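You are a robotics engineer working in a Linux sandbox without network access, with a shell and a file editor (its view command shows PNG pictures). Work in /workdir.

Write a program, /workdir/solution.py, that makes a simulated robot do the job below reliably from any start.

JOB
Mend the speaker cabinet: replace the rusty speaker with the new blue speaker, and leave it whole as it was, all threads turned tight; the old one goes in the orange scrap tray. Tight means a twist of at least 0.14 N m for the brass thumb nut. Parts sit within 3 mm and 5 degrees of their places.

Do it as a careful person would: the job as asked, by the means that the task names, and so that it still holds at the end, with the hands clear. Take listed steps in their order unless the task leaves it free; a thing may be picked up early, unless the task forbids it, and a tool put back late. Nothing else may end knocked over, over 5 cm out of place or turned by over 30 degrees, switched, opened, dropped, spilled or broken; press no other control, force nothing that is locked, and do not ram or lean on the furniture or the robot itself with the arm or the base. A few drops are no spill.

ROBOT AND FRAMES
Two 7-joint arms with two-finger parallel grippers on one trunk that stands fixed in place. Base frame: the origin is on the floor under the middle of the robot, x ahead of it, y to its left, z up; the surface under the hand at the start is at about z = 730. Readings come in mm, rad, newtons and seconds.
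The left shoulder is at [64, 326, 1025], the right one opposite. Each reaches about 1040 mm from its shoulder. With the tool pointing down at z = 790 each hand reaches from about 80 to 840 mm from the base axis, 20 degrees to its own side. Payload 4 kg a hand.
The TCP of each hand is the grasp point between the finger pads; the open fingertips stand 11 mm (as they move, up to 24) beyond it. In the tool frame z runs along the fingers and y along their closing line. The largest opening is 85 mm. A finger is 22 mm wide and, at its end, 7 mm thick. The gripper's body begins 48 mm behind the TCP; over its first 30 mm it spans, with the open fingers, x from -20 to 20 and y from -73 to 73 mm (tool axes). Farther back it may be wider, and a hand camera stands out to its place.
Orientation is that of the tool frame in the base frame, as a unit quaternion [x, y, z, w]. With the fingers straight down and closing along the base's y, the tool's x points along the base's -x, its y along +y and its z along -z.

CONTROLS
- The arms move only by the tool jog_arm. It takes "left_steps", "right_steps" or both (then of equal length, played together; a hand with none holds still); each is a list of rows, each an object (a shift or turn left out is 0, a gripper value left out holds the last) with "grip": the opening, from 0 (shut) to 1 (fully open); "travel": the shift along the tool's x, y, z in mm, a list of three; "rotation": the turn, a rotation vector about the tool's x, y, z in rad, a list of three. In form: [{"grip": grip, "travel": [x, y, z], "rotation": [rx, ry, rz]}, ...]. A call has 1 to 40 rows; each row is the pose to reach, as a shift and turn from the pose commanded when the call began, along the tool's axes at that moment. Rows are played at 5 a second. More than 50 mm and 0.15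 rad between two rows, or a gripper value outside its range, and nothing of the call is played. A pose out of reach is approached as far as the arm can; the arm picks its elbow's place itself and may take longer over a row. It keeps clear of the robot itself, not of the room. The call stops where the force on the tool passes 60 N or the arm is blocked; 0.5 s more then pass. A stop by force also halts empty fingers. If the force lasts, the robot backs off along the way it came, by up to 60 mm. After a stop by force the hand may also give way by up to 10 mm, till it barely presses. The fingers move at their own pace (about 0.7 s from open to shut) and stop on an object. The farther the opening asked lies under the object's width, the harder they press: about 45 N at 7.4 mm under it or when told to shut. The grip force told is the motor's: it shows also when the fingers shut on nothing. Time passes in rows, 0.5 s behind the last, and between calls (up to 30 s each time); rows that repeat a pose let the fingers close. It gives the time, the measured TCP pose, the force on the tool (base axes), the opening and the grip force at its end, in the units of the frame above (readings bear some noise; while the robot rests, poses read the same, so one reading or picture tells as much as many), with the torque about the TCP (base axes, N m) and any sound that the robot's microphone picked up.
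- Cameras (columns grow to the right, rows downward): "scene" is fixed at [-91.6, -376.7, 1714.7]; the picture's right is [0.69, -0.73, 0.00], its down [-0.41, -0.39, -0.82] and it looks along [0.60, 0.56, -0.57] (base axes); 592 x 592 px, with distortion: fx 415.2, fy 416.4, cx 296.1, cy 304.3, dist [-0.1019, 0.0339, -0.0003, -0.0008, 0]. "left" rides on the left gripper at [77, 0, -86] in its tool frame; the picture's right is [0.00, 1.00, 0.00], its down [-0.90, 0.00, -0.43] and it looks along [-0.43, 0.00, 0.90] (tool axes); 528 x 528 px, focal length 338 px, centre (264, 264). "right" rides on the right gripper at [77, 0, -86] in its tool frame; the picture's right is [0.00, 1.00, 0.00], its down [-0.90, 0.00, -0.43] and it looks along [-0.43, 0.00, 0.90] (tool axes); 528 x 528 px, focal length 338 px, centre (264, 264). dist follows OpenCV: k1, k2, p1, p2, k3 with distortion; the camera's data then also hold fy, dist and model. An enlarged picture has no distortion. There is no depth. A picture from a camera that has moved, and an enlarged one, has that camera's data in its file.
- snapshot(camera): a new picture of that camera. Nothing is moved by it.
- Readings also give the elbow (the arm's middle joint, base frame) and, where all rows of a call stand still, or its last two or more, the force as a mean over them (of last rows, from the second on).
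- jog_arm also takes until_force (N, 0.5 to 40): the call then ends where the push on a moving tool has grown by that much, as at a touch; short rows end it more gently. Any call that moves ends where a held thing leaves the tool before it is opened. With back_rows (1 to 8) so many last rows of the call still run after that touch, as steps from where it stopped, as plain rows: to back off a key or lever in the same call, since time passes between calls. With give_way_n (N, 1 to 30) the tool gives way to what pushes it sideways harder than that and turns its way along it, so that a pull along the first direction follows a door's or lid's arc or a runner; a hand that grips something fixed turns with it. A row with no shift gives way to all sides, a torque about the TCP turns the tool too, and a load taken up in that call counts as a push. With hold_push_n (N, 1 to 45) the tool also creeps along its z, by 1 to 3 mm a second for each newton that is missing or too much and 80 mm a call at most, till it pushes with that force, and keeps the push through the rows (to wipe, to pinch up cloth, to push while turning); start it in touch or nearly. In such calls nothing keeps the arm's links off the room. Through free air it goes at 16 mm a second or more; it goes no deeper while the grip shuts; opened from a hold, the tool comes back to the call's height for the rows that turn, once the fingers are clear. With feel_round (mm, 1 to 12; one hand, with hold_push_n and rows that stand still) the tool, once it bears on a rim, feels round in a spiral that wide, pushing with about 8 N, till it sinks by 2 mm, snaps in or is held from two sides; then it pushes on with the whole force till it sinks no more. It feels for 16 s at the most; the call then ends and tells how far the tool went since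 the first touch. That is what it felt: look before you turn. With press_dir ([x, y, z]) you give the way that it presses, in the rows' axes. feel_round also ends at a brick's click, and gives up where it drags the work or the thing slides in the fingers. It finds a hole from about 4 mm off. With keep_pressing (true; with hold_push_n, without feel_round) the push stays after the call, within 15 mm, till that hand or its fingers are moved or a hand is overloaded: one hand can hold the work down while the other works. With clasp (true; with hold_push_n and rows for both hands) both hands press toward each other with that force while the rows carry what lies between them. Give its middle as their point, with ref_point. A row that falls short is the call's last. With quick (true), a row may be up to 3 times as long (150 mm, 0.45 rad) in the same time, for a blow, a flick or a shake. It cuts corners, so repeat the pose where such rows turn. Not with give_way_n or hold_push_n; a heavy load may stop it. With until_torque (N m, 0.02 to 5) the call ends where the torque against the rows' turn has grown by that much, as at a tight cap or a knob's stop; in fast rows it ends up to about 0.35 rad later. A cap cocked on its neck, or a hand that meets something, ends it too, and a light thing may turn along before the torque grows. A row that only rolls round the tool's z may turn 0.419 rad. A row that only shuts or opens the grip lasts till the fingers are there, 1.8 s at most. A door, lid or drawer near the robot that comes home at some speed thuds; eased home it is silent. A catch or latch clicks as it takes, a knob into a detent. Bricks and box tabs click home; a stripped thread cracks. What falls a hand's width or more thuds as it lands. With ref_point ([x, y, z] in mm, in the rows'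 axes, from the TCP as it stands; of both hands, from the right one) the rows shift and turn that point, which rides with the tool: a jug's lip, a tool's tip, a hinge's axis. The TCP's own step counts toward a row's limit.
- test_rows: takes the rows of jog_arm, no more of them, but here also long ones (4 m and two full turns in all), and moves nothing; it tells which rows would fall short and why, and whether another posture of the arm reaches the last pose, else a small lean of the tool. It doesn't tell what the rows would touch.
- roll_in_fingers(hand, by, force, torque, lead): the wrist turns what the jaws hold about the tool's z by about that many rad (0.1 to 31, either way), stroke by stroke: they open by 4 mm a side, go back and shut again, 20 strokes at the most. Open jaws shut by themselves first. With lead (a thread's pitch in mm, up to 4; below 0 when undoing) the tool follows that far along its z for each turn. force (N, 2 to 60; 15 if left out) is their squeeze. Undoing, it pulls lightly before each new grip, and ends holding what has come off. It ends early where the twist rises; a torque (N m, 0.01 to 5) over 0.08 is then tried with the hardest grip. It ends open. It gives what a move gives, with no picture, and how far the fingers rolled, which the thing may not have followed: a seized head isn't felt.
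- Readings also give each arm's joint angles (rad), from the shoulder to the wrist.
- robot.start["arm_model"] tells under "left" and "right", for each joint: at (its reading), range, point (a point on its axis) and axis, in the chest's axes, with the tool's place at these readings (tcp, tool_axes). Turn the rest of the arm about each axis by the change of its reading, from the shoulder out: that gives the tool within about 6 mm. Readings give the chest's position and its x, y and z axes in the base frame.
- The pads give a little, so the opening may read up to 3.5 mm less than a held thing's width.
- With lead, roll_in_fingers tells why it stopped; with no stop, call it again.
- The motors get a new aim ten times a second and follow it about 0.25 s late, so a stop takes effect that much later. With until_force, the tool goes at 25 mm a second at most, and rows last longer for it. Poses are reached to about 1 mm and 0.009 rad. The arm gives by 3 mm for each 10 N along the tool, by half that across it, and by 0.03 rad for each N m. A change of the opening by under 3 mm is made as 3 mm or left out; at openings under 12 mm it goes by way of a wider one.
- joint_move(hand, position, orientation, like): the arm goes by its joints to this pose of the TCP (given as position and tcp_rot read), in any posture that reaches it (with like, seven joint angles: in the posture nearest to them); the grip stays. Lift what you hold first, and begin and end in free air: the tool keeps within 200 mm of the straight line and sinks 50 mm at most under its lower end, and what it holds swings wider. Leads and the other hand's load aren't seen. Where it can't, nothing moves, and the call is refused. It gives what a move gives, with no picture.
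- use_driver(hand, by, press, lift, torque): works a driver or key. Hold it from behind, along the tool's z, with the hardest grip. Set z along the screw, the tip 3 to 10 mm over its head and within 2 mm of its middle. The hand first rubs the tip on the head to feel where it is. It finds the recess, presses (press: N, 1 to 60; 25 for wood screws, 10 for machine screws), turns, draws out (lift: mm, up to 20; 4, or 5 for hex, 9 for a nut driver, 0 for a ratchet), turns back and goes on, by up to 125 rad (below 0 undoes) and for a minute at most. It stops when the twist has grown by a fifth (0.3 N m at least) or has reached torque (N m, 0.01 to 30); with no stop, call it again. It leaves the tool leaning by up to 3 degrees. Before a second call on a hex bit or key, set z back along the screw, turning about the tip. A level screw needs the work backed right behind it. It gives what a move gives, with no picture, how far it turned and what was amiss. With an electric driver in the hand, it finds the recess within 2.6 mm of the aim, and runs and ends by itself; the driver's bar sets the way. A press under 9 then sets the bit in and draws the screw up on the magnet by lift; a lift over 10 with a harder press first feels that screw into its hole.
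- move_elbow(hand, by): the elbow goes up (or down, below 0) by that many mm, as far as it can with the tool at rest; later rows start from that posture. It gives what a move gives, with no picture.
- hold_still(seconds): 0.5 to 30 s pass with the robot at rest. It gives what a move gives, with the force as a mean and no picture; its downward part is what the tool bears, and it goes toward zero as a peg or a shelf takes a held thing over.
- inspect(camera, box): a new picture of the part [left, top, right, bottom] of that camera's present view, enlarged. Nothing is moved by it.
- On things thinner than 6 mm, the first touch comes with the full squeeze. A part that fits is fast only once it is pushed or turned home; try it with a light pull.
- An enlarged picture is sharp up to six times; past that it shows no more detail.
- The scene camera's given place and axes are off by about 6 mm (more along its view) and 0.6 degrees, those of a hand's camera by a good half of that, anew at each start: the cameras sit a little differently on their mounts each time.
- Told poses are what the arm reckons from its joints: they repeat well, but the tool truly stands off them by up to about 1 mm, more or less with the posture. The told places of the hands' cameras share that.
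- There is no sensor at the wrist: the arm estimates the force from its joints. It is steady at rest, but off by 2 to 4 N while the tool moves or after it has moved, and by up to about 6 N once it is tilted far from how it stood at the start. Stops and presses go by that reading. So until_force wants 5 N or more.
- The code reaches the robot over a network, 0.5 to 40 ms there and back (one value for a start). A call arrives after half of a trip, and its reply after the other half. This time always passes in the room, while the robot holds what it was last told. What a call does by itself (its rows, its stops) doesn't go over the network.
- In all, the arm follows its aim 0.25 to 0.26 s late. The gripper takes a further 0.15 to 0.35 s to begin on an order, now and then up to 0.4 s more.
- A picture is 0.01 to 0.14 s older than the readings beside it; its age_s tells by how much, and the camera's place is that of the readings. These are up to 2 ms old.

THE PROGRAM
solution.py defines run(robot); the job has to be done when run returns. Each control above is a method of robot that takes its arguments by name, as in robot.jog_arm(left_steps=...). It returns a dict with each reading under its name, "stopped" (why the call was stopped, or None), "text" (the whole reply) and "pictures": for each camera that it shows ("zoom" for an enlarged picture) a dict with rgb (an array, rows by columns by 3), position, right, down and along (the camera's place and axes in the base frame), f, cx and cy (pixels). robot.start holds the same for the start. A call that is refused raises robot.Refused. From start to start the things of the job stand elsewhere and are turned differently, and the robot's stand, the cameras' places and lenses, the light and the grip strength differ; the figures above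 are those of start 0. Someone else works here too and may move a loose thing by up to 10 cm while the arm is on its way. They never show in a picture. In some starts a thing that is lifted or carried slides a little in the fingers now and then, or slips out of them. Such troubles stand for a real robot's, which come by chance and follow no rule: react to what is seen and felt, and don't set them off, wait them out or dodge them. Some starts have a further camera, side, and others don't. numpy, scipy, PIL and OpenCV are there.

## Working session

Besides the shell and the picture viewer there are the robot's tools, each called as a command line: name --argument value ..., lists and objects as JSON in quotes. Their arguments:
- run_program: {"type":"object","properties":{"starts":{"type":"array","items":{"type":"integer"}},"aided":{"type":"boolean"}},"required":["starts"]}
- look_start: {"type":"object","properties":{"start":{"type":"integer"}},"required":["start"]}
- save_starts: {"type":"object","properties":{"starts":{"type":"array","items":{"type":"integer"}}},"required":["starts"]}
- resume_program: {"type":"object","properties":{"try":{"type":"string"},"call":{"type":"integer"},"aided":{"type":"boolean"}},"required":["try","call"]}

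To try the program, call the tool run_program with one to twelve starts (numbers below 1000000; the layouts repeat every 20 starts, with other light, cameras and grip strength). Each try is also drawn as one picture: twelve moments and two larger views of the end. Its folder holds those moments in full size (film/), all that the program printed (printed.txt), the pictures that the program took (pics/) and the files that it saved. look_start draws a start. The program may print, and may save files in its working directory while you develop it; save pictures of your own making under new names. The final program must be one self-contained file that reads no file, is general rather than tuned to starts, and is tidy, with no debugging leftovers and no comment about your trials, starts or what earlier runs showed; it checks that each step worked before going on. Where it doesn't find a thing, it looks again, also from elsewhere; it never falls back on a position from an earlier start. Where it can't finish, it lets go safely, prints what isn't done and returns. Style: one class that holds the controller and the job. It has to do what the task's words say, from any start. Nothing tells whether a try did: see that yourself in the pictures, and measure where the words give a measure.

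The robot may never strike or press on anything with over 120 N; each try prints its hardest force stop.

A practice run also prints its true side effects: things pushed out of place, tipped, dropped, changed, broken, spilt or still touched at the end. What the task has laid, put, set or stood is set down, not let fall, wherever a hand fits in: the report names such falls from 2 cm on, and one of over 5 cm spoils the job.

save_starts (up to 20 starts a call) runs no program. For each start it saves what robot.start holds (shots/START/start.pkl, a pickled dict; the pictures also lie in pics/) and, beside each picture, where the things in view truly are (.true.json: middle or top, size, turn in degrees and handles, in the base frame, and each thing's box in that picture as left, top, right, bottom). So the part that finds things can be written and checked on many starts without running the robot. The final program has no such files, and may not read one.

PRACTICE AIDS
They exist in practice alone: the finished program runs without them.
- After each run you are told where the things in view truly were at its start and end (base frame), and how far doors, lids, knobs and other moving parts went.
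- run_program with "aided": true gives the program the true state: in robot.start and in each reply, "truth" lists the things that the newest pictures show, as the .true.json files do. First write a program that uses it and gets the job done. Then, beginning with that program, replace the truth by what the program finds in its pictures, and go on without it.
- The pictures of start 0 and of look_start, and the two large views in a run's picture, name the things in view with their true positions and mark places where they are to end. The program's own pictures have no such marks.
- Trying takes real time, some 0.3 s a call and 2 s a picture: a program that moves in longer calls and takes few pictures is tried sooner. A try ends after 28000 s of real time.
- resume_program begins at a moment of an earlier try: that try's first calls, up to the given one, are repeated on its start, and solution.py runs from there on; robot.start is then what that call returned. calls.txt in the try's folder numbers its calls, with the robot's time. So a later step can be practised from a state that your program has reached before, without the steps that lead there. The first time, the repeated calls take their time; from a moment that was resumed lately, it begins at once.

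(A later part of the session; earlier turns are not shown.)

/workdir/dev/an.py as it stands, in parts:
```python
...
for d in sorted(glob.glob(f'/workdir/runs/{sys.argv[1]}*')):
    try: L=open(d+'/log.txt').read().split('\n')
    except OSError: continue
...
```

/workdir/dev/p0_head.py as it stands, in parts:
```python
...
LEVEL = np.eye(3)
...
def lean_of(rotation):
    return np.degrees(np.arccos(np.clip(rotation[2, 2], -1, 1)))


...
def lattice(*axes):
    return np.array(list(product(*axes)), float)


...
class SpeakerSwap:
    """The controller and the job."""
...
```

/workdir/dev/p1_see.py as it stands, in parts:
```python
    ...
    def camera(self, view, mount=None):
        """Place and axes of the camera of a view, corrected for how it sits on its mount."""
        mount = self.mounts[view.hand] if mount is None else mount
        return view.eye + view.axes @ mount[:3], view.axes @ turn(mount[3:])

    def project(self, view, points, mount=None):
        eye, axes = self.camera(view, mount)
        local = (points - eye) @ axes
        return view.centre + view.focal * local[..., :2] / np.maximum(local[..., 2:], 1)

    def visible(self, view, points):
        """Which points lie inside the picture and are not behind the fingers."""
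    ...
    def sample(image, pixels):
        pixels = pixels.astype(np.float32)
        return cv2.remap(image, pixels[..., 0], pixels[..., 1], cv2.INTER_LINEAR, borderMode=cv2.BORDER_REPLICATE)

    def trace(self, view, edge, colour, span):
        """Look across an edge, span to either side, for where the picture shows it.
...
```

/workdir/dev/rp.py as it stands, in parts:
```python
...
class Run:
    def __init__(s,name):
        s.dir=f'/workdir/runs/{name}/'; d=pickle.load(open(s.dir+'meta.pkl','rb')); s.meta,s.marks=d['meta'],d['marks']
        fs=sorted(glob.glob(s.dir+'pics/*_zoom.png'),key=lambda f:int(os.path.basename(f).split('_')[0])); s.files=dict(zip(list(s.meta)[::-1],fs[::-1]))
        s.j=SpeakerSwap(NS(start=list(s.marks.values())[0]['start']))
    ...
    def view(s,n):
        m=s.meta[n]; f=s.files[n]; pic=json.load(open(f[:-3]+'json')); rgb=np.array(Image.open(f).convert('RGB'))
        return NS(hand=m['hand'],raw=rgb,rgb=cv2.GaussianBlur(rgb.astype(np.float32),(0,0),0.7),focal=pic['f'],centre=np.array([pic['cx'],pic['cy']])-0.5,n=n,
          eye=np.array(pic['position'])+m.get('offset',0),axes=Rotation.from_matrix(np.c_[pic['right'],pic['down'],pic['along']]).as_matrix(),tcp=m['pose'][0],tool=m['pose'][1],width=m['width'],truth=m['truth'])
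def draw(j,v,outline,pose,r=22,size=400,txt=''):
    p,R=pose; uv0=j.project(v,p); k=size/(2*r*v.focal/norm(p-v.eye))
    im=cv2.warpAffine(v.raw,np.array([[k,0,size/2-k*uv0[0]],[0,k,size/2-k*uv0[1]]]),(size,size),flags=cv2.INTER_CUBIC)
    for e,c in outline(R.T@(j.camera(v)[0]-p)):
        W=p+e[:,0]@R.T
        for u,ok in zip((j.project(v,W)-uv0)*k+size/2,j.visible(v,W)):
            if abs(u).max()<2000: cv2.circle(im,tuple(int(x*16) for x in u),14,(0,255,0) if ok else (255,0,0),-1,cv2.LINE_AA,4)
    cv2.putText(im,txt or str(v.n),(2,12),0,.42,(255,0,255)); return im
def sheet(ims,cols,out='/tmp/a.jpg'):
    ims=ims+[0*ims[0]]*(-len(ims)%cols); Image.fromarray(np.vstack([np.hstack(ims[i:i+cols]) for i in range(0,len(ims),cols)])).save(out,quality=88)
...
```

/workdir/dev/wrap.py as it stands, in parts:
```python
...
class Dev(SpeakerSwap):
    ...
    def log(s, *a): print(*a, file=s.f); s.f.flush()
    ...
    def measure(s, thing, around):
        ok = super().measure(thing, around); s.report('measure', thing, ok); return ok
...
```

View /tmp/a.jpg

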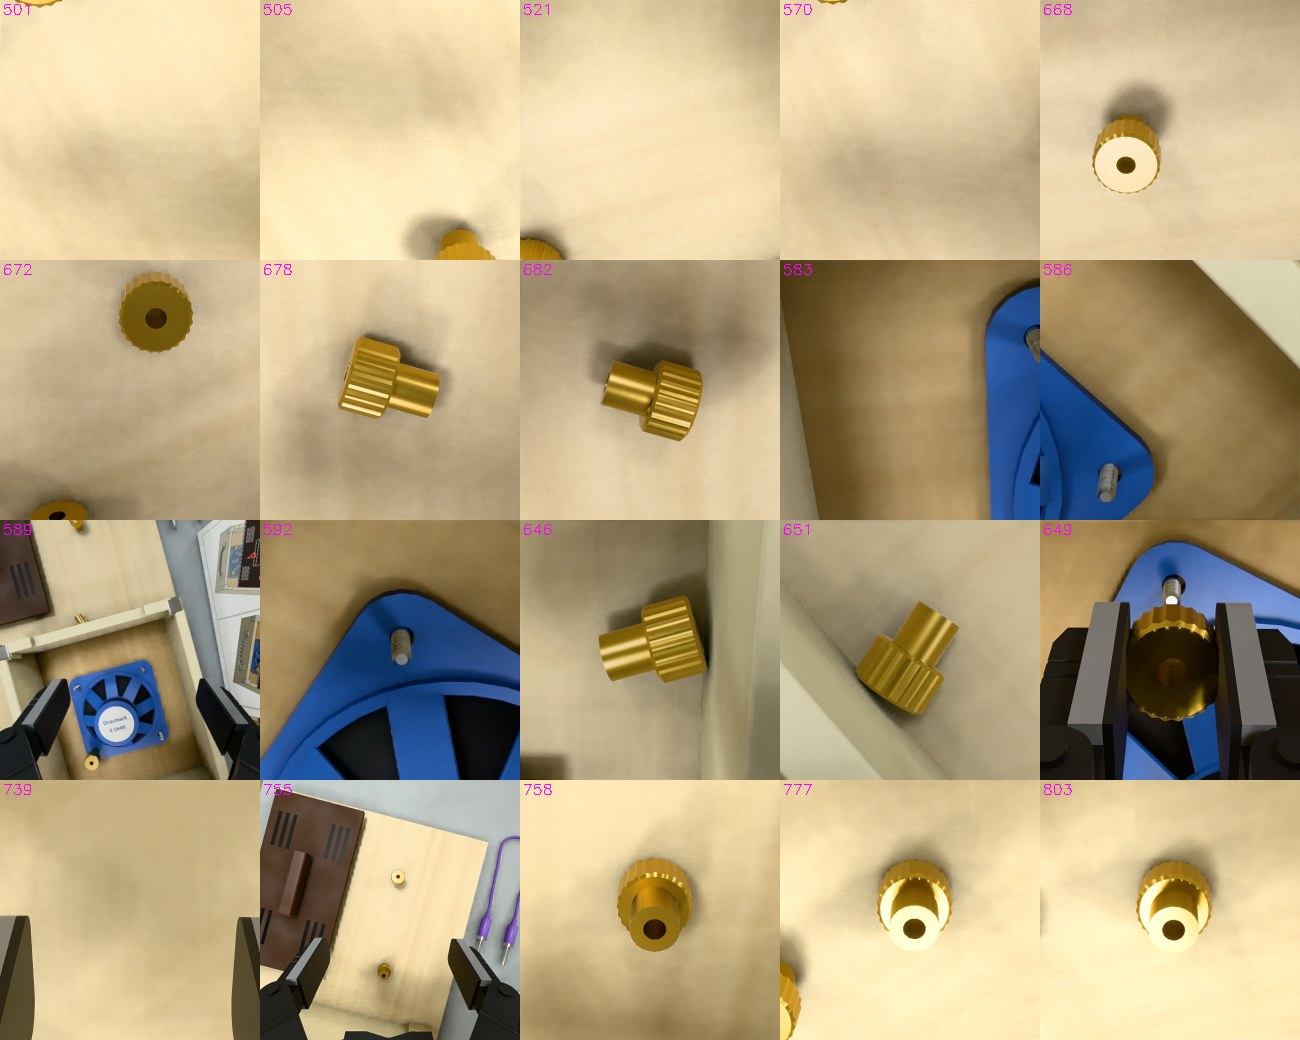

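```bash
cd /workdir/dev && cat > ds.py <<'EOF'
"replay of the nut measurements in the logs"
from rp import *
import re
def cases(pattern):
    for d in sorted(glob.glob('/workdir/runs/'+pattern)):
        name=os.path.basename(d); r=Run(name); L=open(d+'/log.txt').read(); seen=set()
        for m in re.finditer(r'> measure (nut \d) (True|False) \[([^]]*)\].* \[(\d+), (\d+)\]',L):
            ns=(int(m.group(4)),int(m.group(5)))
            if ns in seen: continue
            seen.add(ns); yield r,name,m.group(1),ns
def around_of(j,vs):
    W=np.zeros((3,3)); M=np.zeros(3)
    for v in vs:
        ray=v.axes[:,2]; A=LEVEL-np.outer(ray,ray); W+=A; M+=A@v.eye
    return vs[0].eye+165*vs[0].axes[:,2]
def replay(r,nutname,ns):
    j=r.at(ns[0]); vs=[r.view(n) for n in ns]; nut=[t for t in j.nuts if t.name==nutname][0]
    j.views=lambda *a: iter(vs); fits=[]; old=SpeakerSwap.fit
    def fit(*a,**k): fits.append(old(j,*a,**k)); return fits[-1]
    j.fit=fit; ok=j.measure(nut,around_of(j,vs)); del j.fit
    return j,vs,nut,ok,fits
EOF
cat > t13.py <<'EOF'
from ds import *
out=[]
for r,name,nn,ns in cases('015_start1[23][0379]'):
    j,vs,nut,ok,fits=replay(r,nn,ns)
    if not fits: continue
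    pose,q=max(fits,key=lambda f:f[1]); pk=[]; br=[]
    for v in vs:
        for e,c in nut.outline((j.camera(v)[0]-pose[0])@pose[1]):
            P=e@pose[1].T; P[:,0]+=pose[0]; P=P[j.visible(v,P[:,0])]
            if not len(P): continue
            px=j.project(v,P[:,0]); o=j.project(v,P[:,0]+0.05*P[:,1])-px; al=j.project(v,P[:,0]+0.05*P[:,2])-px; al/=norm(al,axis=1)[:,None]; ac=al[:,::-1]*[1,-1]; ac*=np.sign((ac*o).sum(1))[:,None]
            at,nm,good=j.trace(v,P,c,0.8); err=((at-px)*nm).sum(1)
            a,b=(j.sample(v.rgb,(at+k*ac)[None])[0] for k in (-1,1))
            pk+=list(norm(a-b,axis=1)*(abs(err)<0.56)*good)
        pts=pose[0]+lattice((-3,0,3),(-3,0,3),(-9,-4,1,4,7,10))@pose[1].T
        R,G,B=(j.sample(v.rgb,j.project(v,pts)[None])[0]+4).T; br+=list((B<0.45*G)&(G>0.55*R)&(G<R))
    pk=np.array(pk); out.append((name[-3:],ns[0],q,*[(pk>t).mean() for t in (5,10,15,20,30)],np.mean(br),lean_of(pose[1]),draw(j,vs[0],nut.outline,pose,22,130)))
pickle.dump(out,open('/tmp/ds.pkl','wb'))
out=[o for o in out if o[2]>0.3 and (o[2]<0.85 or o[9]>20)]
out.sort(key=lambda o:o[5]); ims=[]
for o in out:
    im=o[-1].copy(); cv2.putText(im,'%.2f %.2f %.2f'%(o[2],o[4],o[6]),(1,112),0,.42,(0,0,255)); cv2.putText(im,'%s b%.2f l%.0f'%(o[0],o[8],o[9]),(1,126),0,.42,(0,0,255)); ims.append(im)
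print(len(ims)); sheet(ims[:120],12)
EOF
time python t13.py
```

```text
60
real	0m22.913s
user	0m38.412s
sys	0m0.196s
```

View /tmp/a.jpg

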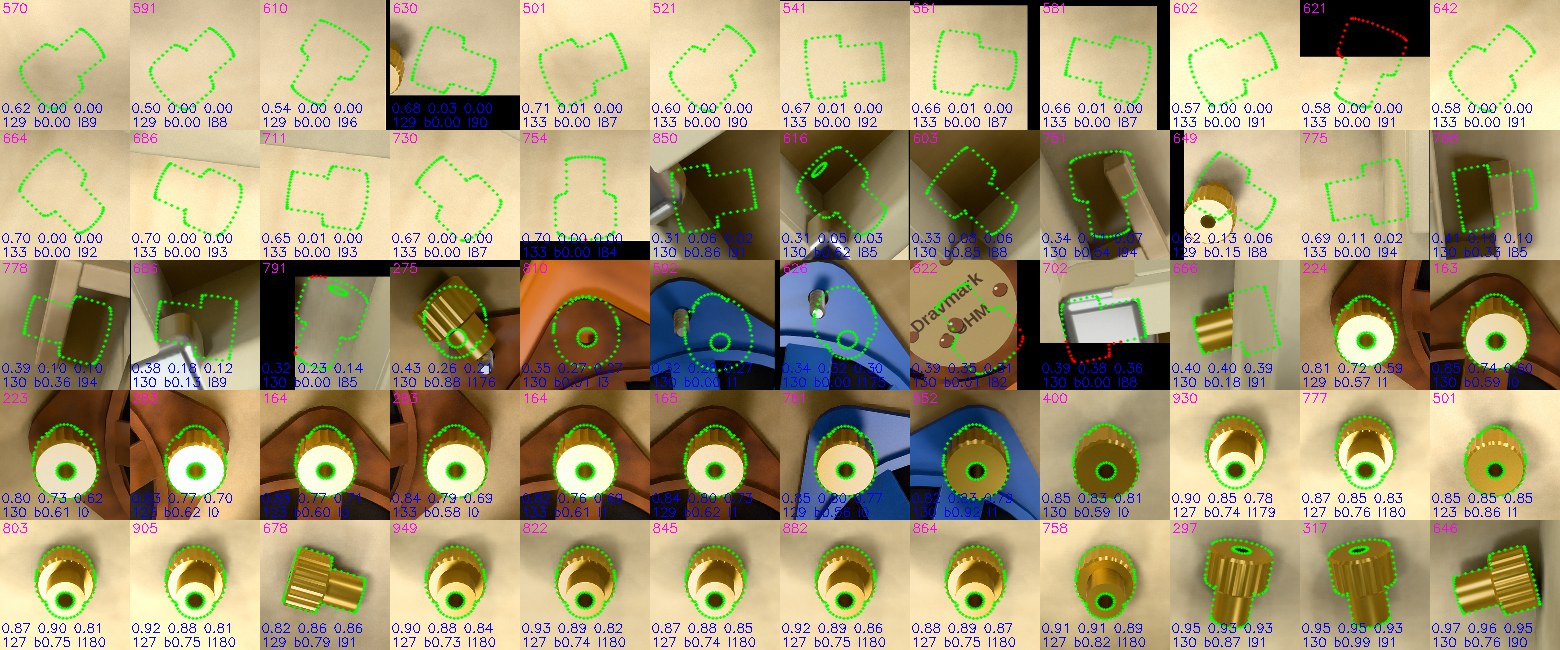

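```bash
cd /workdir && awk '($1>=760 && $1<=800)|| /Error/' runs/015_start127/log.txt | cut -c1-125 | sed -n 6,45p; echo; awk '$1>=279 && $1<=335' runs/015_start130/log.txt | cut -c1-125; echo; awk '$1>=683 && $1<=700' runs/015_start129/log.txt | cut -c1-125
```

```text
RuntimeError: nut 2 has shifted in the fingers
    raise RuntimeError(f"{thing.name} has shifted in the fingers")
RuntimeError: nut 2 has shifted in the fingers
    raise RuntimeError(f"{thing.name} is no longer where it was")
RuntimeError: nut 2 is no longer where it was
 760 1455.4 l jog_ 5 [705.9 295.1 817.3] [-83.5  -0.1   0.1] F [ 1.3 -2.1  0.4] T 0.03 w 84.6 q [-0.4  0.9  1.2  1.2]  
 763 1459.6 l jog_ 1 [705.9 295.  817.1] [-83.3  -0.1   0.1] F [ 1.1 -2.2  0.4] T 0.03 w 33.1 q [-0.4  0.9  1.2  1.2]  
 764 1461.5 l jog_ 7 [703.  293.1 803.4] [-33.5   0.   -0.1] F [ 1.5 -1.2  0.4] T 0.00 w 33.1 q [-0.2  1.   1.1  0.4]  
 767 1464.5 l jog_ 6 [702.1 293.  768.7] [-33.7  -0.    0. ] F [ 1.1 -0.7  2.7] T 0.05 w 33.1 q [-0.2  1.   1.1  0.4] {'until
 768 1465.8 l jog_ 1 [702.2 293.  768.9] [-33.7   0.1   0. ] F [ 1.1 -0.7  3. ] T 0.04 w 17.9 q [-0.2  1.   1.1  0.4]  
 769 1467.9 l jog_ 8 [702.3 292.7 787.1] [-33.7  -0.    0. ] F [-0.3 -0.2 -0.9] T -0.14 w 17.9 q [-0.2  1.   1.1  0.4]  
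 770 1469.2 l jog_ 3 [685.8 378.3 783.4] [-35.9  -0.    0. ] F [ 3.  -1.4 -0.7] T -0.09 w 17.9 q [-0.2  1.1  1.1  0.6]  
 771 1471.8 l jog_11 [685.7 378.9 768.9] [-36.    0.   -0.1] F [ 1.4 -0.5  1.4] T 0.08 w 17.9 q [-0.2  1.1  1.   0.6] {'until
 772 1472.9 l jog_ 1 [685.7 378.9 768.8] [-36.    0.   -0.1] F [ 1.3 -0.6  1.2] T 0.07 w 30.0 q [-0.2  1.1  1.   0.6]  
 773 1473.7 l jog_ 1 [685.2 378.6 803.5] [-36.    0.1  -0.1] F [ 2.6 -0.5  1.3] T 0.00 w 30.0 q [-0.2  1.1  1.1  0.6]  
 774 1475.2 l jog_ 1 [686.1 378.5 804.3] [-36.    0.3  -0. ] F [ 2.1 -0.7  1.9] T -0.05 w 85.0 q [-0.2  1.1  1.1  0.6]  
 775 1476.0 l jog_ 1 [684.8 379.3 829. ] [-35.6  -0.    0.1] F [ 1.  -0.2  0.7] T -0.08 w 85.0 q [-0.2  1.1  1.1  0.6]  
 778 1481.6 l jog_20 [692.9 372.8 828.8] [114.3   0.1  -0.1] F [ 1.3 -0.2  1.2] T 0.00 w 85.0 q [ 0.4  1.   1.2 -1.7]  
 779 1483.0 l jog_ 4 [694.2 371.9 828.6] [144.3  -0.1  -0.1] F [ 1.6 -2.1  0. ] T -0.11 w 85.0 q [ 0.5  1.   1.2 -2.2]  
 782 1485.7 l jog_ 1 [694.4 372.  828.9] [144.   -0.1  -0.1] F [ 1.7 -2.1  0.1] T -0.10 w 32.8 q [ 0.5  1.   1.2 -2.2]  
 783 1487.0 l jog_ 3 [687.7 377.5 804.2] [144.2 -22.1   0. ] F [ 2.4 -3.1  1.5] T 0.16 w 32.8 q [ 0.2  1.5  0.7 -1.8]  
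 786 1490.0 l jog_ 5 [687.3 377.5 768.4] [144.1 -21.8   0.1] F [ 2.5 -3.4  1.7] T 0.35 w 32.8 q [ 0.2  1.5  0.6 -1.7] {'until
 787 1491.1 l jog_ 1 [687.3 377.5 769.5] [144.1 -21.8   0.1] F [ 2.4 -3.2  1.7] T 0.24 w 17.9 q [ 0.2  1.5  0.6 -1.7]  
 788 1493.2 l jog_ 8 [687.7 377.8 787. ] [144.1 -21.9   0. ] F [ 0.4 -1.9 -0.8] T 0.02 w 17.9 q [ 0.2  1.5  0.7 -1.7]  
    raise RuntimeError(f"there is no room for {nut.name}")
RuntimeError: there is no room for nut 2
 789 1494.6 l jog_ 1 [687.3 376.7 782.8] [144.1 -21.8   0.1] F [ 0.6 -0.8  1.1] T 0.11 w 17.9 q [ 0.2  1.5  0.7 -1.7]  
 790 1497.2 l jog_11 [687.2 376.9 769.3] [144.1 -21.8   0.1] F [-0.6 -2.1  2.1] T 0.31 w 17.9 q [ 0.2  1.5  0.6 -1.7] {'until
 791 1498.3 l jog_ 1 [687.2 376.9 769.2] [144.1 -21.8   0.1] F [-0.6 -2.   1.9] T 0.30 w 30.0 q [ 0.2  1.5  0.6 -1.7]  
 792 1499.2 l jog_ 1 [687.6 377.3 804.5] [144.1 -21.8   0.1] F [0.5 0.6 0. ] T -0.04 w 30.0 q [ 0.2  1.5  0.7 -1.8]  
 793 1500.3 l jog_ 1 [687.6 377.5 804.5] [144.2 -22.    0.1] F [ 0.3  0.6 -0.3] T -0.03 w 42.5 q [ 0.2  1.5  0.7 -1.8]  
 794 1501.2 l jog_ 2 [687.3 377.6 844.5] [144.2 -21.9  -0.1] F [ 1.  -1.1 -0.2] T 0.06 w 42.1 q [ 0.2  1.5  0.8 -1.8]  
 795 1502.0 l jog_ 1 [687.3 377.5 847.6] [144.2 -22.1   0. ] F [ 0.4 -0.4  0.7] T 0.04 w 42.1 q [ 0.3  1.4  0.8 -1.8]  
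 796 1506.5 l jog_20 [536.7 234.2 986.4] [ 1.  -1.9  0.2] F [ 1.4 -0.4 -0.7] T 0.06 w 42.1 q [-0.2  1.4  1.3 -0.3]  
 797 1507.6 l jog_ 2 [ 520.4  220.  1000. ] [-13.3   0.2   0. ] F [ 1.8 -0.5 -0.2] T -0.04 w 42.1 q [-0.2  1.5  1.3 -0.1]  
 798 1508.7 l join 0 [ 519.9  220.1 1040.1] [-13.2   0.2   0. ] F [ 2.3 -0.8 -0.4] T -0.11 w 42.5 q [-0.1  1.4  1.4 -0. ]  
 799 1510.0 l jog_ 1 [ 519.7  219.9 1040.4] [-13.7   0.2   0. ] F [ 2.2 -0.4  0. ] T -0.07 w 85.0 q [-0.1  1.4  1.4 -0. ]  
 800 1512.1 l jog_ 8 [683.9 376.8 836.6] [-16.1  -0.4  -0.3] F [ 0.9 -0.5  0.6] T -0.06 w 85.0 q [-0.1  1.   1.2  0.3]  
    raise RuntimeError(f"there is no room for {nut.name}")
RuntimeError: there is no room for nut 2

 279  582.9 l jog_ 1 [735.7 242.8 849.8] [-147.5   -0.     0.3] F [-1.5 -1.2  1.5] T 0.29 w 40.5 q [-0.4  0.7  1.4  2.3]  
 280  587.5 l jog_20 [746.3 247.3 831.3] [-2.3 -0.   0.2] F [ 1.5 -1.8  0.3] T 0.17 w 40.5 q [-0.   0.6  1.4 -0.1]  
 281  588.4 l jog_ 2 [747.7 248.5 829.6] [12.3  0.   0.1] F [ 0.7 -1.4 -0.7] T 0.31 w 40.5 q [ 0.   0.6  1.4 -0.3]  
 282  589.1 l jog_ 1 [747.8 248.7 823.4] [12.2  0.   0.1] F [ 1.8 -1.4  1.3] T 0.24 w 40.5 q [ 0.   0.6  1.4 -0.3]  
 285  592.0 l jog_ 6 [747.3 249.  787.6] [12.1  0.   0.1] F [ 0.  -1.7  1.5] T 0.18 w 40.5 q [ 0.   0.7  1.3 -0.3] {'until_fo
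 286  593.5 l jog_ 1 [747.4 249.  787.9] [12.1  0.   0.1] F [ 0.1 -1.3  1.8] T 0.19 w 18.1 q [ 0.   0.7  1.3 -0.3]  
 287  595.6 l jog_ 8 [747.1 248.3 805.9] [12.1  0.   0.2] F [ 0.2 -1.5  0.1] T 0.32 w 18.1 q [ 0.   0.6  1.3 -0.3]  
 288  596.6 l jog_ 2 [747.  248.7 860.3] [12.2  0.   0.2] F [ 1.3 -0.7 -0.2] T 0.05 w 18.1 q [ 0.   0.6  1.5 -0.3]  
 289  598.1 l jog_ 5 [695.4 427.9 859. ] [38.6 -0.3 -0.4] F [-0.7 -1.8 -0.7] T 0.23 w 18.1 q [ 0.1  0.9  1.3 -0.5]  
 290  599.0 l jog_ 2 [696.2 427.6 786.5] [38.6 -0.1  0.1] F [ 0.4 -1.6  0.6] T 0.19 w 18.1 q [ 0.1  1.   1.1 -0.5]  
 291  601.9 l jog_11 [695.6 427.9 771.8] [38.6 -0.2  0.2] F [ 0.8 -2.3 -0.2] T 0.34 w 18.1 q [ 0.1  1.   1.1 -0.5] {'until_fo
 292  603.0 l jog_ 1 [695.6 427.9 771.7] [38.6 -0.2  0.2] F [ 1.3 -2.4 -0.9] T 0.36 w 30.0 q [ 0.1  1.   1.1 -0.5]  
 293  603.7 l jog_ 1 [695.  427.1 805.8] [38.5 -0.2  0.2] F [ 0.  -2.4  0.1] T 0.16 w 30.0 q [ 0.1  1.   1.1 -0.5]  
 294  605.2 l jog_ 1 [695.4 427.8 806.8] [38.5 -0.1  0.1] F [ 1.2 -2.3  1.8] T 0.18 w 85.3 q [ 0.1  1.   1.1 -0.5]  
 295  606.1 l jog_ 2 [688.4 420.9 826.7] [48.5  0.1 -0.3] F [ 1.5 -0.6  1.2] T 0.05 w 85.3 q [ 0.1  1.   1.2 -0.6]  
 298  611.7 l jog_20 [695.2 428.3 826.6] [-101.4   -0.2    0.1] F [ 1.7 -1.3  1.4] T 0.16 w 85.3 q [-0.4  1.   1.2  1.7]  
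 299  613.0 l jog_ 4 [696.2 429.6 826.9] [-131.2   -0.3    0.1] F [ 1.3 -1.7 -0.4] T 0.08 w 85.3 q [-0.5  1.   1.2  2.2]  
 302  615.4 l jog_ 1 [696.3 429.7 827. ] [-131.1   -0.3    0.1] F [ 1.3 -1.7 -0.3] T 0.07 w 32.7 q [-0.5  1.   1.2  2.2]  
 303  620.0 l jog_20 [696.7 428.7 806.1] [16.7 -0.2 -0.1] F [-0.1 -0.8  0.5] T 0.29 w 32.7 q [-0.   1.   1.1 -0.1]  
 304  621.2 l jog_ 3 [696.6 428.5 802.9] [38.6  0.1 -0. ] F [ 0.7 -0.9  1.1] T 0.08 w 32.7 q [ 0.1  1.   1.1 -0.5]  
 307  624.2 l jog_ 6 [696.4 428.1 767.3] [38.6  0.1 -0. ] F [ 1.3 -1.6  0.1] T 0.23 w 32.7 q [ 0.1  1.   1.1 -0.5] {'until_fo
 308  625.5 l jog_ 1 [696.5 428.1 767.3] [38.6  0.1 -0. ] F [ 1.3 -1.4  0. ] T 0.19 w 18.1 q [ 0.1  1.   1.1 -0.5]  
 309  627.6 l jog_ 8 [695.8 428.1 785. ] [38.6  0.1 -0. ] F [-0.3 -1.4  0.4] T 0.13 w 18.1 q [ 0.1  1.   1.1 -0.5]  
 310  628.7 l jog_ 3 [696.  430.1 782.9] [58.6 -0.1  0.3] F [-0.5 -1.8  0.3] T 0.22 w 18.1 q [ 0.2  1.   1.1 -0.8]  
 311  631.6 l jog_11 [695.5 430.7 767.4] [58.4 -0.1  0.3] F [-1.3 -1.7  0.4] T 0.25 w 18.1 q [ 0.1  1.   1.1 -0.8] {'until_fo
 312  632.7 l jog_ 1 [695.5 430.7 767.4] [58.4 -0.1  0.3] F [-1.3 -1.7  0.1] T 0.26 w 29.7 q [ 0.1  1.   1.1 -0.8]  
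 313  633.4 l jog_ 1 [695.3 430.8 801.5] [58.4 -0.1  0.3] F [ 0.  -0.8  0.8] T 0.07 w 29.7 q [ 0.2  1.   1.1 -0.8]  
 314  634.9 l jog_ 1 [695.9 430.7 802.4] [58.4 -0.   0.2] F [ 1.7 -0.4  2.1] T 0.08 w 84.8 q [ 0.2  1.   1.1 -0.8]  
 315  636.6 l jog_ 2 [688.4 420.8 824.8] [48.7 -0.  -0.1] F [-0.1 -2.7  0.9] T 0.39 w 84.8 q [ 0.1  1.   1.2 -0.6]  
 318  643.0 l jog_20 [694.5 427.9 826.3] [-95.3  -0.    0. ] F [1.1 0.4 1.7] T 0.25 w 84.8 q [-0.4  1.   1.2  1.6]  
 319  644.5 l jog_ 5 [696.2 429.8 826.8] [-131.    -0.1    0. ] F [ 1.3 -2.   2. ] T 0.16 w 84.8 q [-0.5  1.   1.2  2.2]  
 322  647.2 l jog_ 1 [696.2 429.7 827.1] [-131.    -0.1    0.2] F [ 1.2 -2.   1.7] T 0.14 w 36.5 q [-0.5  1.   1.2  2.2]  
 323  651.7 l jog_20 [688.8 430.5 812. ] [ 15.  -16.4   0.2] F [ 1.2 -1.4  0. ] T 0.28 w 36.5 q [-0.1  0.3  1.8 -0.1]  
 324  653.7 l jog_ 7 [697.8 437.  806.3] [ 66.7 -22.2   0.1] F [ 0.   0.  -0.2] T 0.16 w 36.5 q [-0.1  0.4  1.7 -0.9]  
 327  656.8 l jog_ 6 [697.6 436.9 770.2] [ 66.5 -22.2  -0.1] F [ 0.8 -1.3  2.4] T 0.22 w 36.5 q [-0.1  0.4  1.6 -0.9] {'until
 328  658.1 l jog_ 1 [697.6 436.9 770.2] [ 65.9 -22.2  -0.1] F [ 1.3 -1.1  2.5] T 0.12 w 18.1 q [-0.1  0.4  1.6 -0.9]  
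 329  660.2 l jog_ 8 [697.8 437.4 789.1] [ 66.  -22.1   0. ] F [ 0.2 -1.5  1.8] T 0.11 w 18.1 q [-0.1  0.4  1.7 -0.9]  
 330  663.5 l jog_14 [692.1 375.1 810.8] [-35.6  -0.5   0.3] F [ 0.  -1.1 -1. ] T 0.27 w 18.1 q [-0.3  1.   1.1  0.5]  
 331  666.8 l jog_10 [677.7 385.1 782.3] [-35.8  68.2  -0.1] F [ 3.1 -1.6  1.5] T -0.04 w 18.1 q [-1.2  1.8  0.   1.3]  
 332  668.2 l jog_ 1 [677.3 386.4 781.1] [-35.8  68.2  -0.1] F [ 2.8 -1.9  1.6] T -0.06 w 18.1 q [-1.2  1.8  0.   1.3]  
 333  669.9 l jog_11 [677.3 387.7 776.5] [-35.3  67.6  -0.6] F [ 4.3 -1.8  1.9] T -0.22 w 18.1 q [-1.2  1.8  0.   1.3] {'unti
 334  671.1 l jog_ 8 [677.1 386.8 775.5] [-35.7  67.4  -0.4] F [ 5.1 -2.3  2.9] T -0.11 w 18.1 q [-1.2  1.8  0.   1.3] {'unti
 335  672.2 l jog_ 1 [676.9 387.  775.9] [-35.4  67.7  -0.5] F [ 4.  -0.9  3.1] T -0.29 w 30.0 q [-1.2  1.8  0.   1.3]  

 683 1354.8 l jog_ 1 [753.2 411.7 816.3] [-93.6  -0.2  -0. ] F [ 0.1 -2.2  1.7] T -0.03 w 36.3 q [-0.2  0.6  1.4  1.7]  
 684 1359.5 l jog_20 [713.3 410.5 809.5] [ 54.  -17.3   0. ] F [ 1.5 -2.   1.9] T -0.10 w 36.3 q [-0.   0.3  1.8 -0.7]  
 685 1362.6 l jog_13 [739.9 414.  805.1] [150.1 -27.8   0.1] F [0.3 0.2 2.1] T -0.04 w 36.3 q [ 0.1  1.3  0.6 -1.8]  
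 688 1365.7 l jog_ 6 [739.8 413.3 770. ] [150.4 -27.8   0.1] F [1.2 0.5 2.1] T -0.07 w 36.3 q [ 0.   1.4  0.6 -1.8] {'until_f
 689 1367.4 l jog_ 1 [739.7 413.3 769.8] [150.4 -27.8   0.1] F [1.3 0.5 2.1] T -0.01 w 18.5 q [ 0.   1.4  0.6 -1.8]  
 690 1369.5 l jog_ 8 [739.7 413.8 788.3] [150.4 -27.8   0.1] F [1.2 0.8 1.5] T -0.30 w 18.5 q [ 0.1  1.4  0.6 -1.8]  
 691 1370.3 l jog_ 1 [739.6 414.  790.4] [150.3 -27.8   0.1] F [0.9 0.8 1.3] T -0.19 w 18.5 q [ 0.1  1.4  0.6 -1.8]  
 692 1373.9 l jog_15 [691.5 422.8 811.9] [48.3  0.1  0.2] F [ 1.3 -1.1  0.5] T 0.08 w 18.5 q [ 0.   1.   1.1 -0.7]  
 693 1376.2 l jog_ 9 [680.5 411.1 786.4] [48.9 61.8 -0.5] F [ 3.8 -1.3  4.4] T 0.54 w 18.5 q [ 1.1  1.8 -0.  -1.6]  
 694 1377.0 l jog_ 1 [680.1 410.3 783.5] [48.2 62.2  0.3] F [ 3.6 -1.4  4. ] T 0.48 w 18.5 q [ 1.1  1.8  0.  -1.6]  
 695 1379.7 l jog_11 [680.7 410.2 769.3] [48.5 62.1  0. ] F [ 3.3 -1.5  5. ] T 0.43 w 18.5 q [ 1.1  1.8  0.  -1.6] {'until_fo
 696 1380.9 l jog_ 1 [680.7 410.2 769.2] [48.5 62.1  0. ] F [ 3.4 -1.   4.5] T 0.42 w 31.3 q [ 1.1  1.8  0.  -1.6]  
 697 1381.8 l jog_ 1 [679.9 410.2 804. ] [48.3 62.   0. ] F [ 3.2 -1.8  2. ] T 0.47 w 31.3 q [ 1.1  1.8  0.  -1.5]  
 698 1384.1 l jog_ 9 [691.7 422.8 813.4] [48.5 -0.  -0.1] F [ 3.6 -1.4  1.4] T 0.16 w 31.3 q [ 0.   1.   1.1 -0.7]  
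 699 1386.2 l jog_ 1 [691.1 423.5 812. ] [48.5  0.  -0.3] F [ 3.  -0.8  1.7] T 0.06 w 85.3 q [ 0.   1.   1.1 -0.7]  
 700 1387.0 l jog_ 1 [688.  418.6 829.5] [48.5  0.  -0.3] F [ 2.9 -1.1  1.2] T -0.02 w 85.3 q [ 0.   1.   1.2 -0.7]  
```

```bash
cd /workdir && for s in 123 126 127 129; do grep -B3 -A3 -E "^   short ([3-9]|1[0-9])" runs/015_start$s/log.txt | cut -c1-135 | sed 's/ q \[[^]]*\]//' | head -24; echo; done; grep -h -E "T -?0\.(4[2-9]|[5-9])" runs/015_start12[34689]/log.txt | cut -c1-110 | head
```

```text
 328  701.2 l jog_ 2 [690.7 324.6 790.9] [119.7  -0.    0. ] F [-1.5 -0.6 -0.8] T 0.06 w 19.5  
 329  703.2 l jog_11 [691.1 324.5 782.5] [119.7  -0.    0. ] F [0.2 0.4 1.1] T 0.18 w 19.5 {'until_force': 5} [
 330  704.4 l jog_ 6 [691.  324.6 782.5] [119.2  -0.    0. ] F [-1.4  1.8  0.7] T 0.08 w 19.5 {'until_force': 5
   short 5.7 [-0.2  0.7]
 331  705.5 l jog_ 1 [691.  324.6 782.5] [119.2  -0.    0. ] F [-1.2  1.7  0.6] T 0.08 w 31.3  
 332  706.2 l jog_ 1 [691.2 324.5 817. ] [119.2  -0.    0. ] F [-0.9  0.4  0.1] T -0.02 w 31.3  
 333  707.7 l jog_ 1 [690.9 324.  817.3] [119.3  -0.    0. ] F [-1.7 -0.4 -0.6] T -0.10 w 85.2  

 583 1198.2 l jog_ 2 [731.1 140.5 813.6] [-55.5   0.3  -0.1] F [-1.   2.6  3.1] T 0.10 w 17.9  
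 584 1200.0 l jog_ 9 [730.7 141.  808.6] [-55.5   0.2  -0. ] F [-1.1  1.8  2.2] T 0.11 w 17.9 {'until_force': 5} ["
 585 1201.2 l jog_ 7 [730.8 140.8 808. ] [-56.1  -0.1  -0.2] F [0.5 0.6 1.3] T 0.07 w 17.9 {'until_force': 5} ["sto
   short 5.6 [0.4 0. ]
 586 1218.7 l jog_ 6 [730.2 140.2 800.1] [-56.7   0.2  -0.1] F [-5.6  2.8 11.6] T -0.04 w 17.9 {'hold_push_n': 8, '
 587 1220.3 l jog_ 1 [730.2 140.2 800.2] [-56.6   0.3   0. ] F [-0.5  0.7  0.8] T -0.09 w 30.0  
 588 1224.8 l jog_20 [730.1 141.7 793.4] [92.5  0.2 -0. ] F [0.7 2.4 2.8] T -0.04 w 30.0  

 960 1757.3 l jog_ 1 [688.5 379.1 782.6] [114.2 -22.3   0. ] F [ 0.  -0.5 -2.2] T 0.05 w 12.5  
 961 1758.6 l jog_11 [689.  378.7 781.7] [114.  -22.3  -0. ] F [ 0.  -0.6 -0.3] T 0.12 w 12.5 {'until_force': 5
 962 1759.8 l jog_10 [688.8 378.8 781.7] [114.  -22.3  -0. ] F [ 0.  -0.9 -0.4] T 0.11 w 12.5 {'until_force': 5
   short 12.6 [-0.2  0.3]
 963 1760.9 l jog_ 1 [688.8 378.8 781.7] [114.  -22.3  -0. ] F [ 0.2 -0.9 -0.6] T 0.11 w 24.2  
 964 1761.7 l jog_ 1 [688.7 377.5 815.8] [114.1 -21.9  -0.2] F [ 2.6 -1.3 -0.7] T -0.06 w 24.2  
 965 1762.8 l jog_ 1 [688.9 377.5 816.3] [114.1 -21.9  -0.2] F [ 1.9 -1.6  0.5] T 0.02 w 35.9  

 520 1041.9 l jog_ 2 [730.6 186.7 814.7] [-52.2   0.3  -0.5] F [ 1.5 -1.5 -0.4] T 0.05 w 18.1  
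 521 1043.7 l jog_ 9 [730.9 186.5 811. ] [-52.2   0.3  -0.5] F [ 1.3 -1.2  1.1] T -0.09 w 18.1 {'until_force': 5} [
 522 1045.0 l jog_ 7 [730.8 186.5 811. ] [-52.2   0.3  -0.5] F [ 1.  -1.2  1.3] T -0.10 w 18.1 {'until_force': 5} [
   short 6.2 [ 0.3 -0.6]
 523 1050.4 l jog_ 6 [729.5 188.7 802.6] [-51.9   0.4  -0.5] F [ 0.  -1.6  2.2] T -0.20 w 18.1 {'hold_push_n': 8, '
 524 1051.5 l jog_ 1 [729.5 188.7 802.5] [-51.9   0.4  -0.5] F [ 0.1 -1.3  1.5] T -0.22 w 30.0  
 525 1056.3 l jog_20 [730.2 187.8 802.5] [95.8 -0.   0. ] F [ 2.2 -1.2  1.1] T -0.14 w 30.0  

 325  697.5 l jog_ 8 [632.6  89.6 824.3] [122.2  -0.1  -0.1] F [-1.  -0.7 -1. ] T -0.49 w 19.5 q [ 0.9  1.1  1
   3   17.7 l jog_ 4 [ 631.1  139.8 1042.7] [-18.4  24.8   0.2] F [-0.1  1.3  1.6] T -0.42 w 85.3 q [-0.1  1.4
 693 1376.2 l jog_ 9 [680.5 411.1 786.4] [48.9 61.8 -0.5] F [ 3.8 -1.3  4.4] T 0.54 w 18.5 q [ 1.1  1.8 -0.  -
 694 1377.0 l jog_ 1 [680.1 410.3 783.5] [48.2 62.2  0.3] F [ 3.6 -1.4  4. ] T 0.48 w 18.5 q [ 1.1  1.8  0.  -
 695 1379.7 l jog_11 [680.7 410.2 769.3] [48.5 62.1  0. ] F [ 3.3 -1.5  5. ] T 0.43 w 18.5 q [ 1.1  1.8  0.  -
 696 1380.9 l jog_ 1 [680.7 410.2 769.2] [48.5 62.1  0. ] F [ 3.4 -1.   4.5] T 0.42 w 31.3 q [ 1.1  1.8  0.  -
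 697 1381.8 l jog_ 1 [679.9 410.2 804. ] [48.3 62.   0. ] F [ 3.2 -1.8  2. ] T 0.47 w 31.3 q [ 1.1  1.8  0.  -
```

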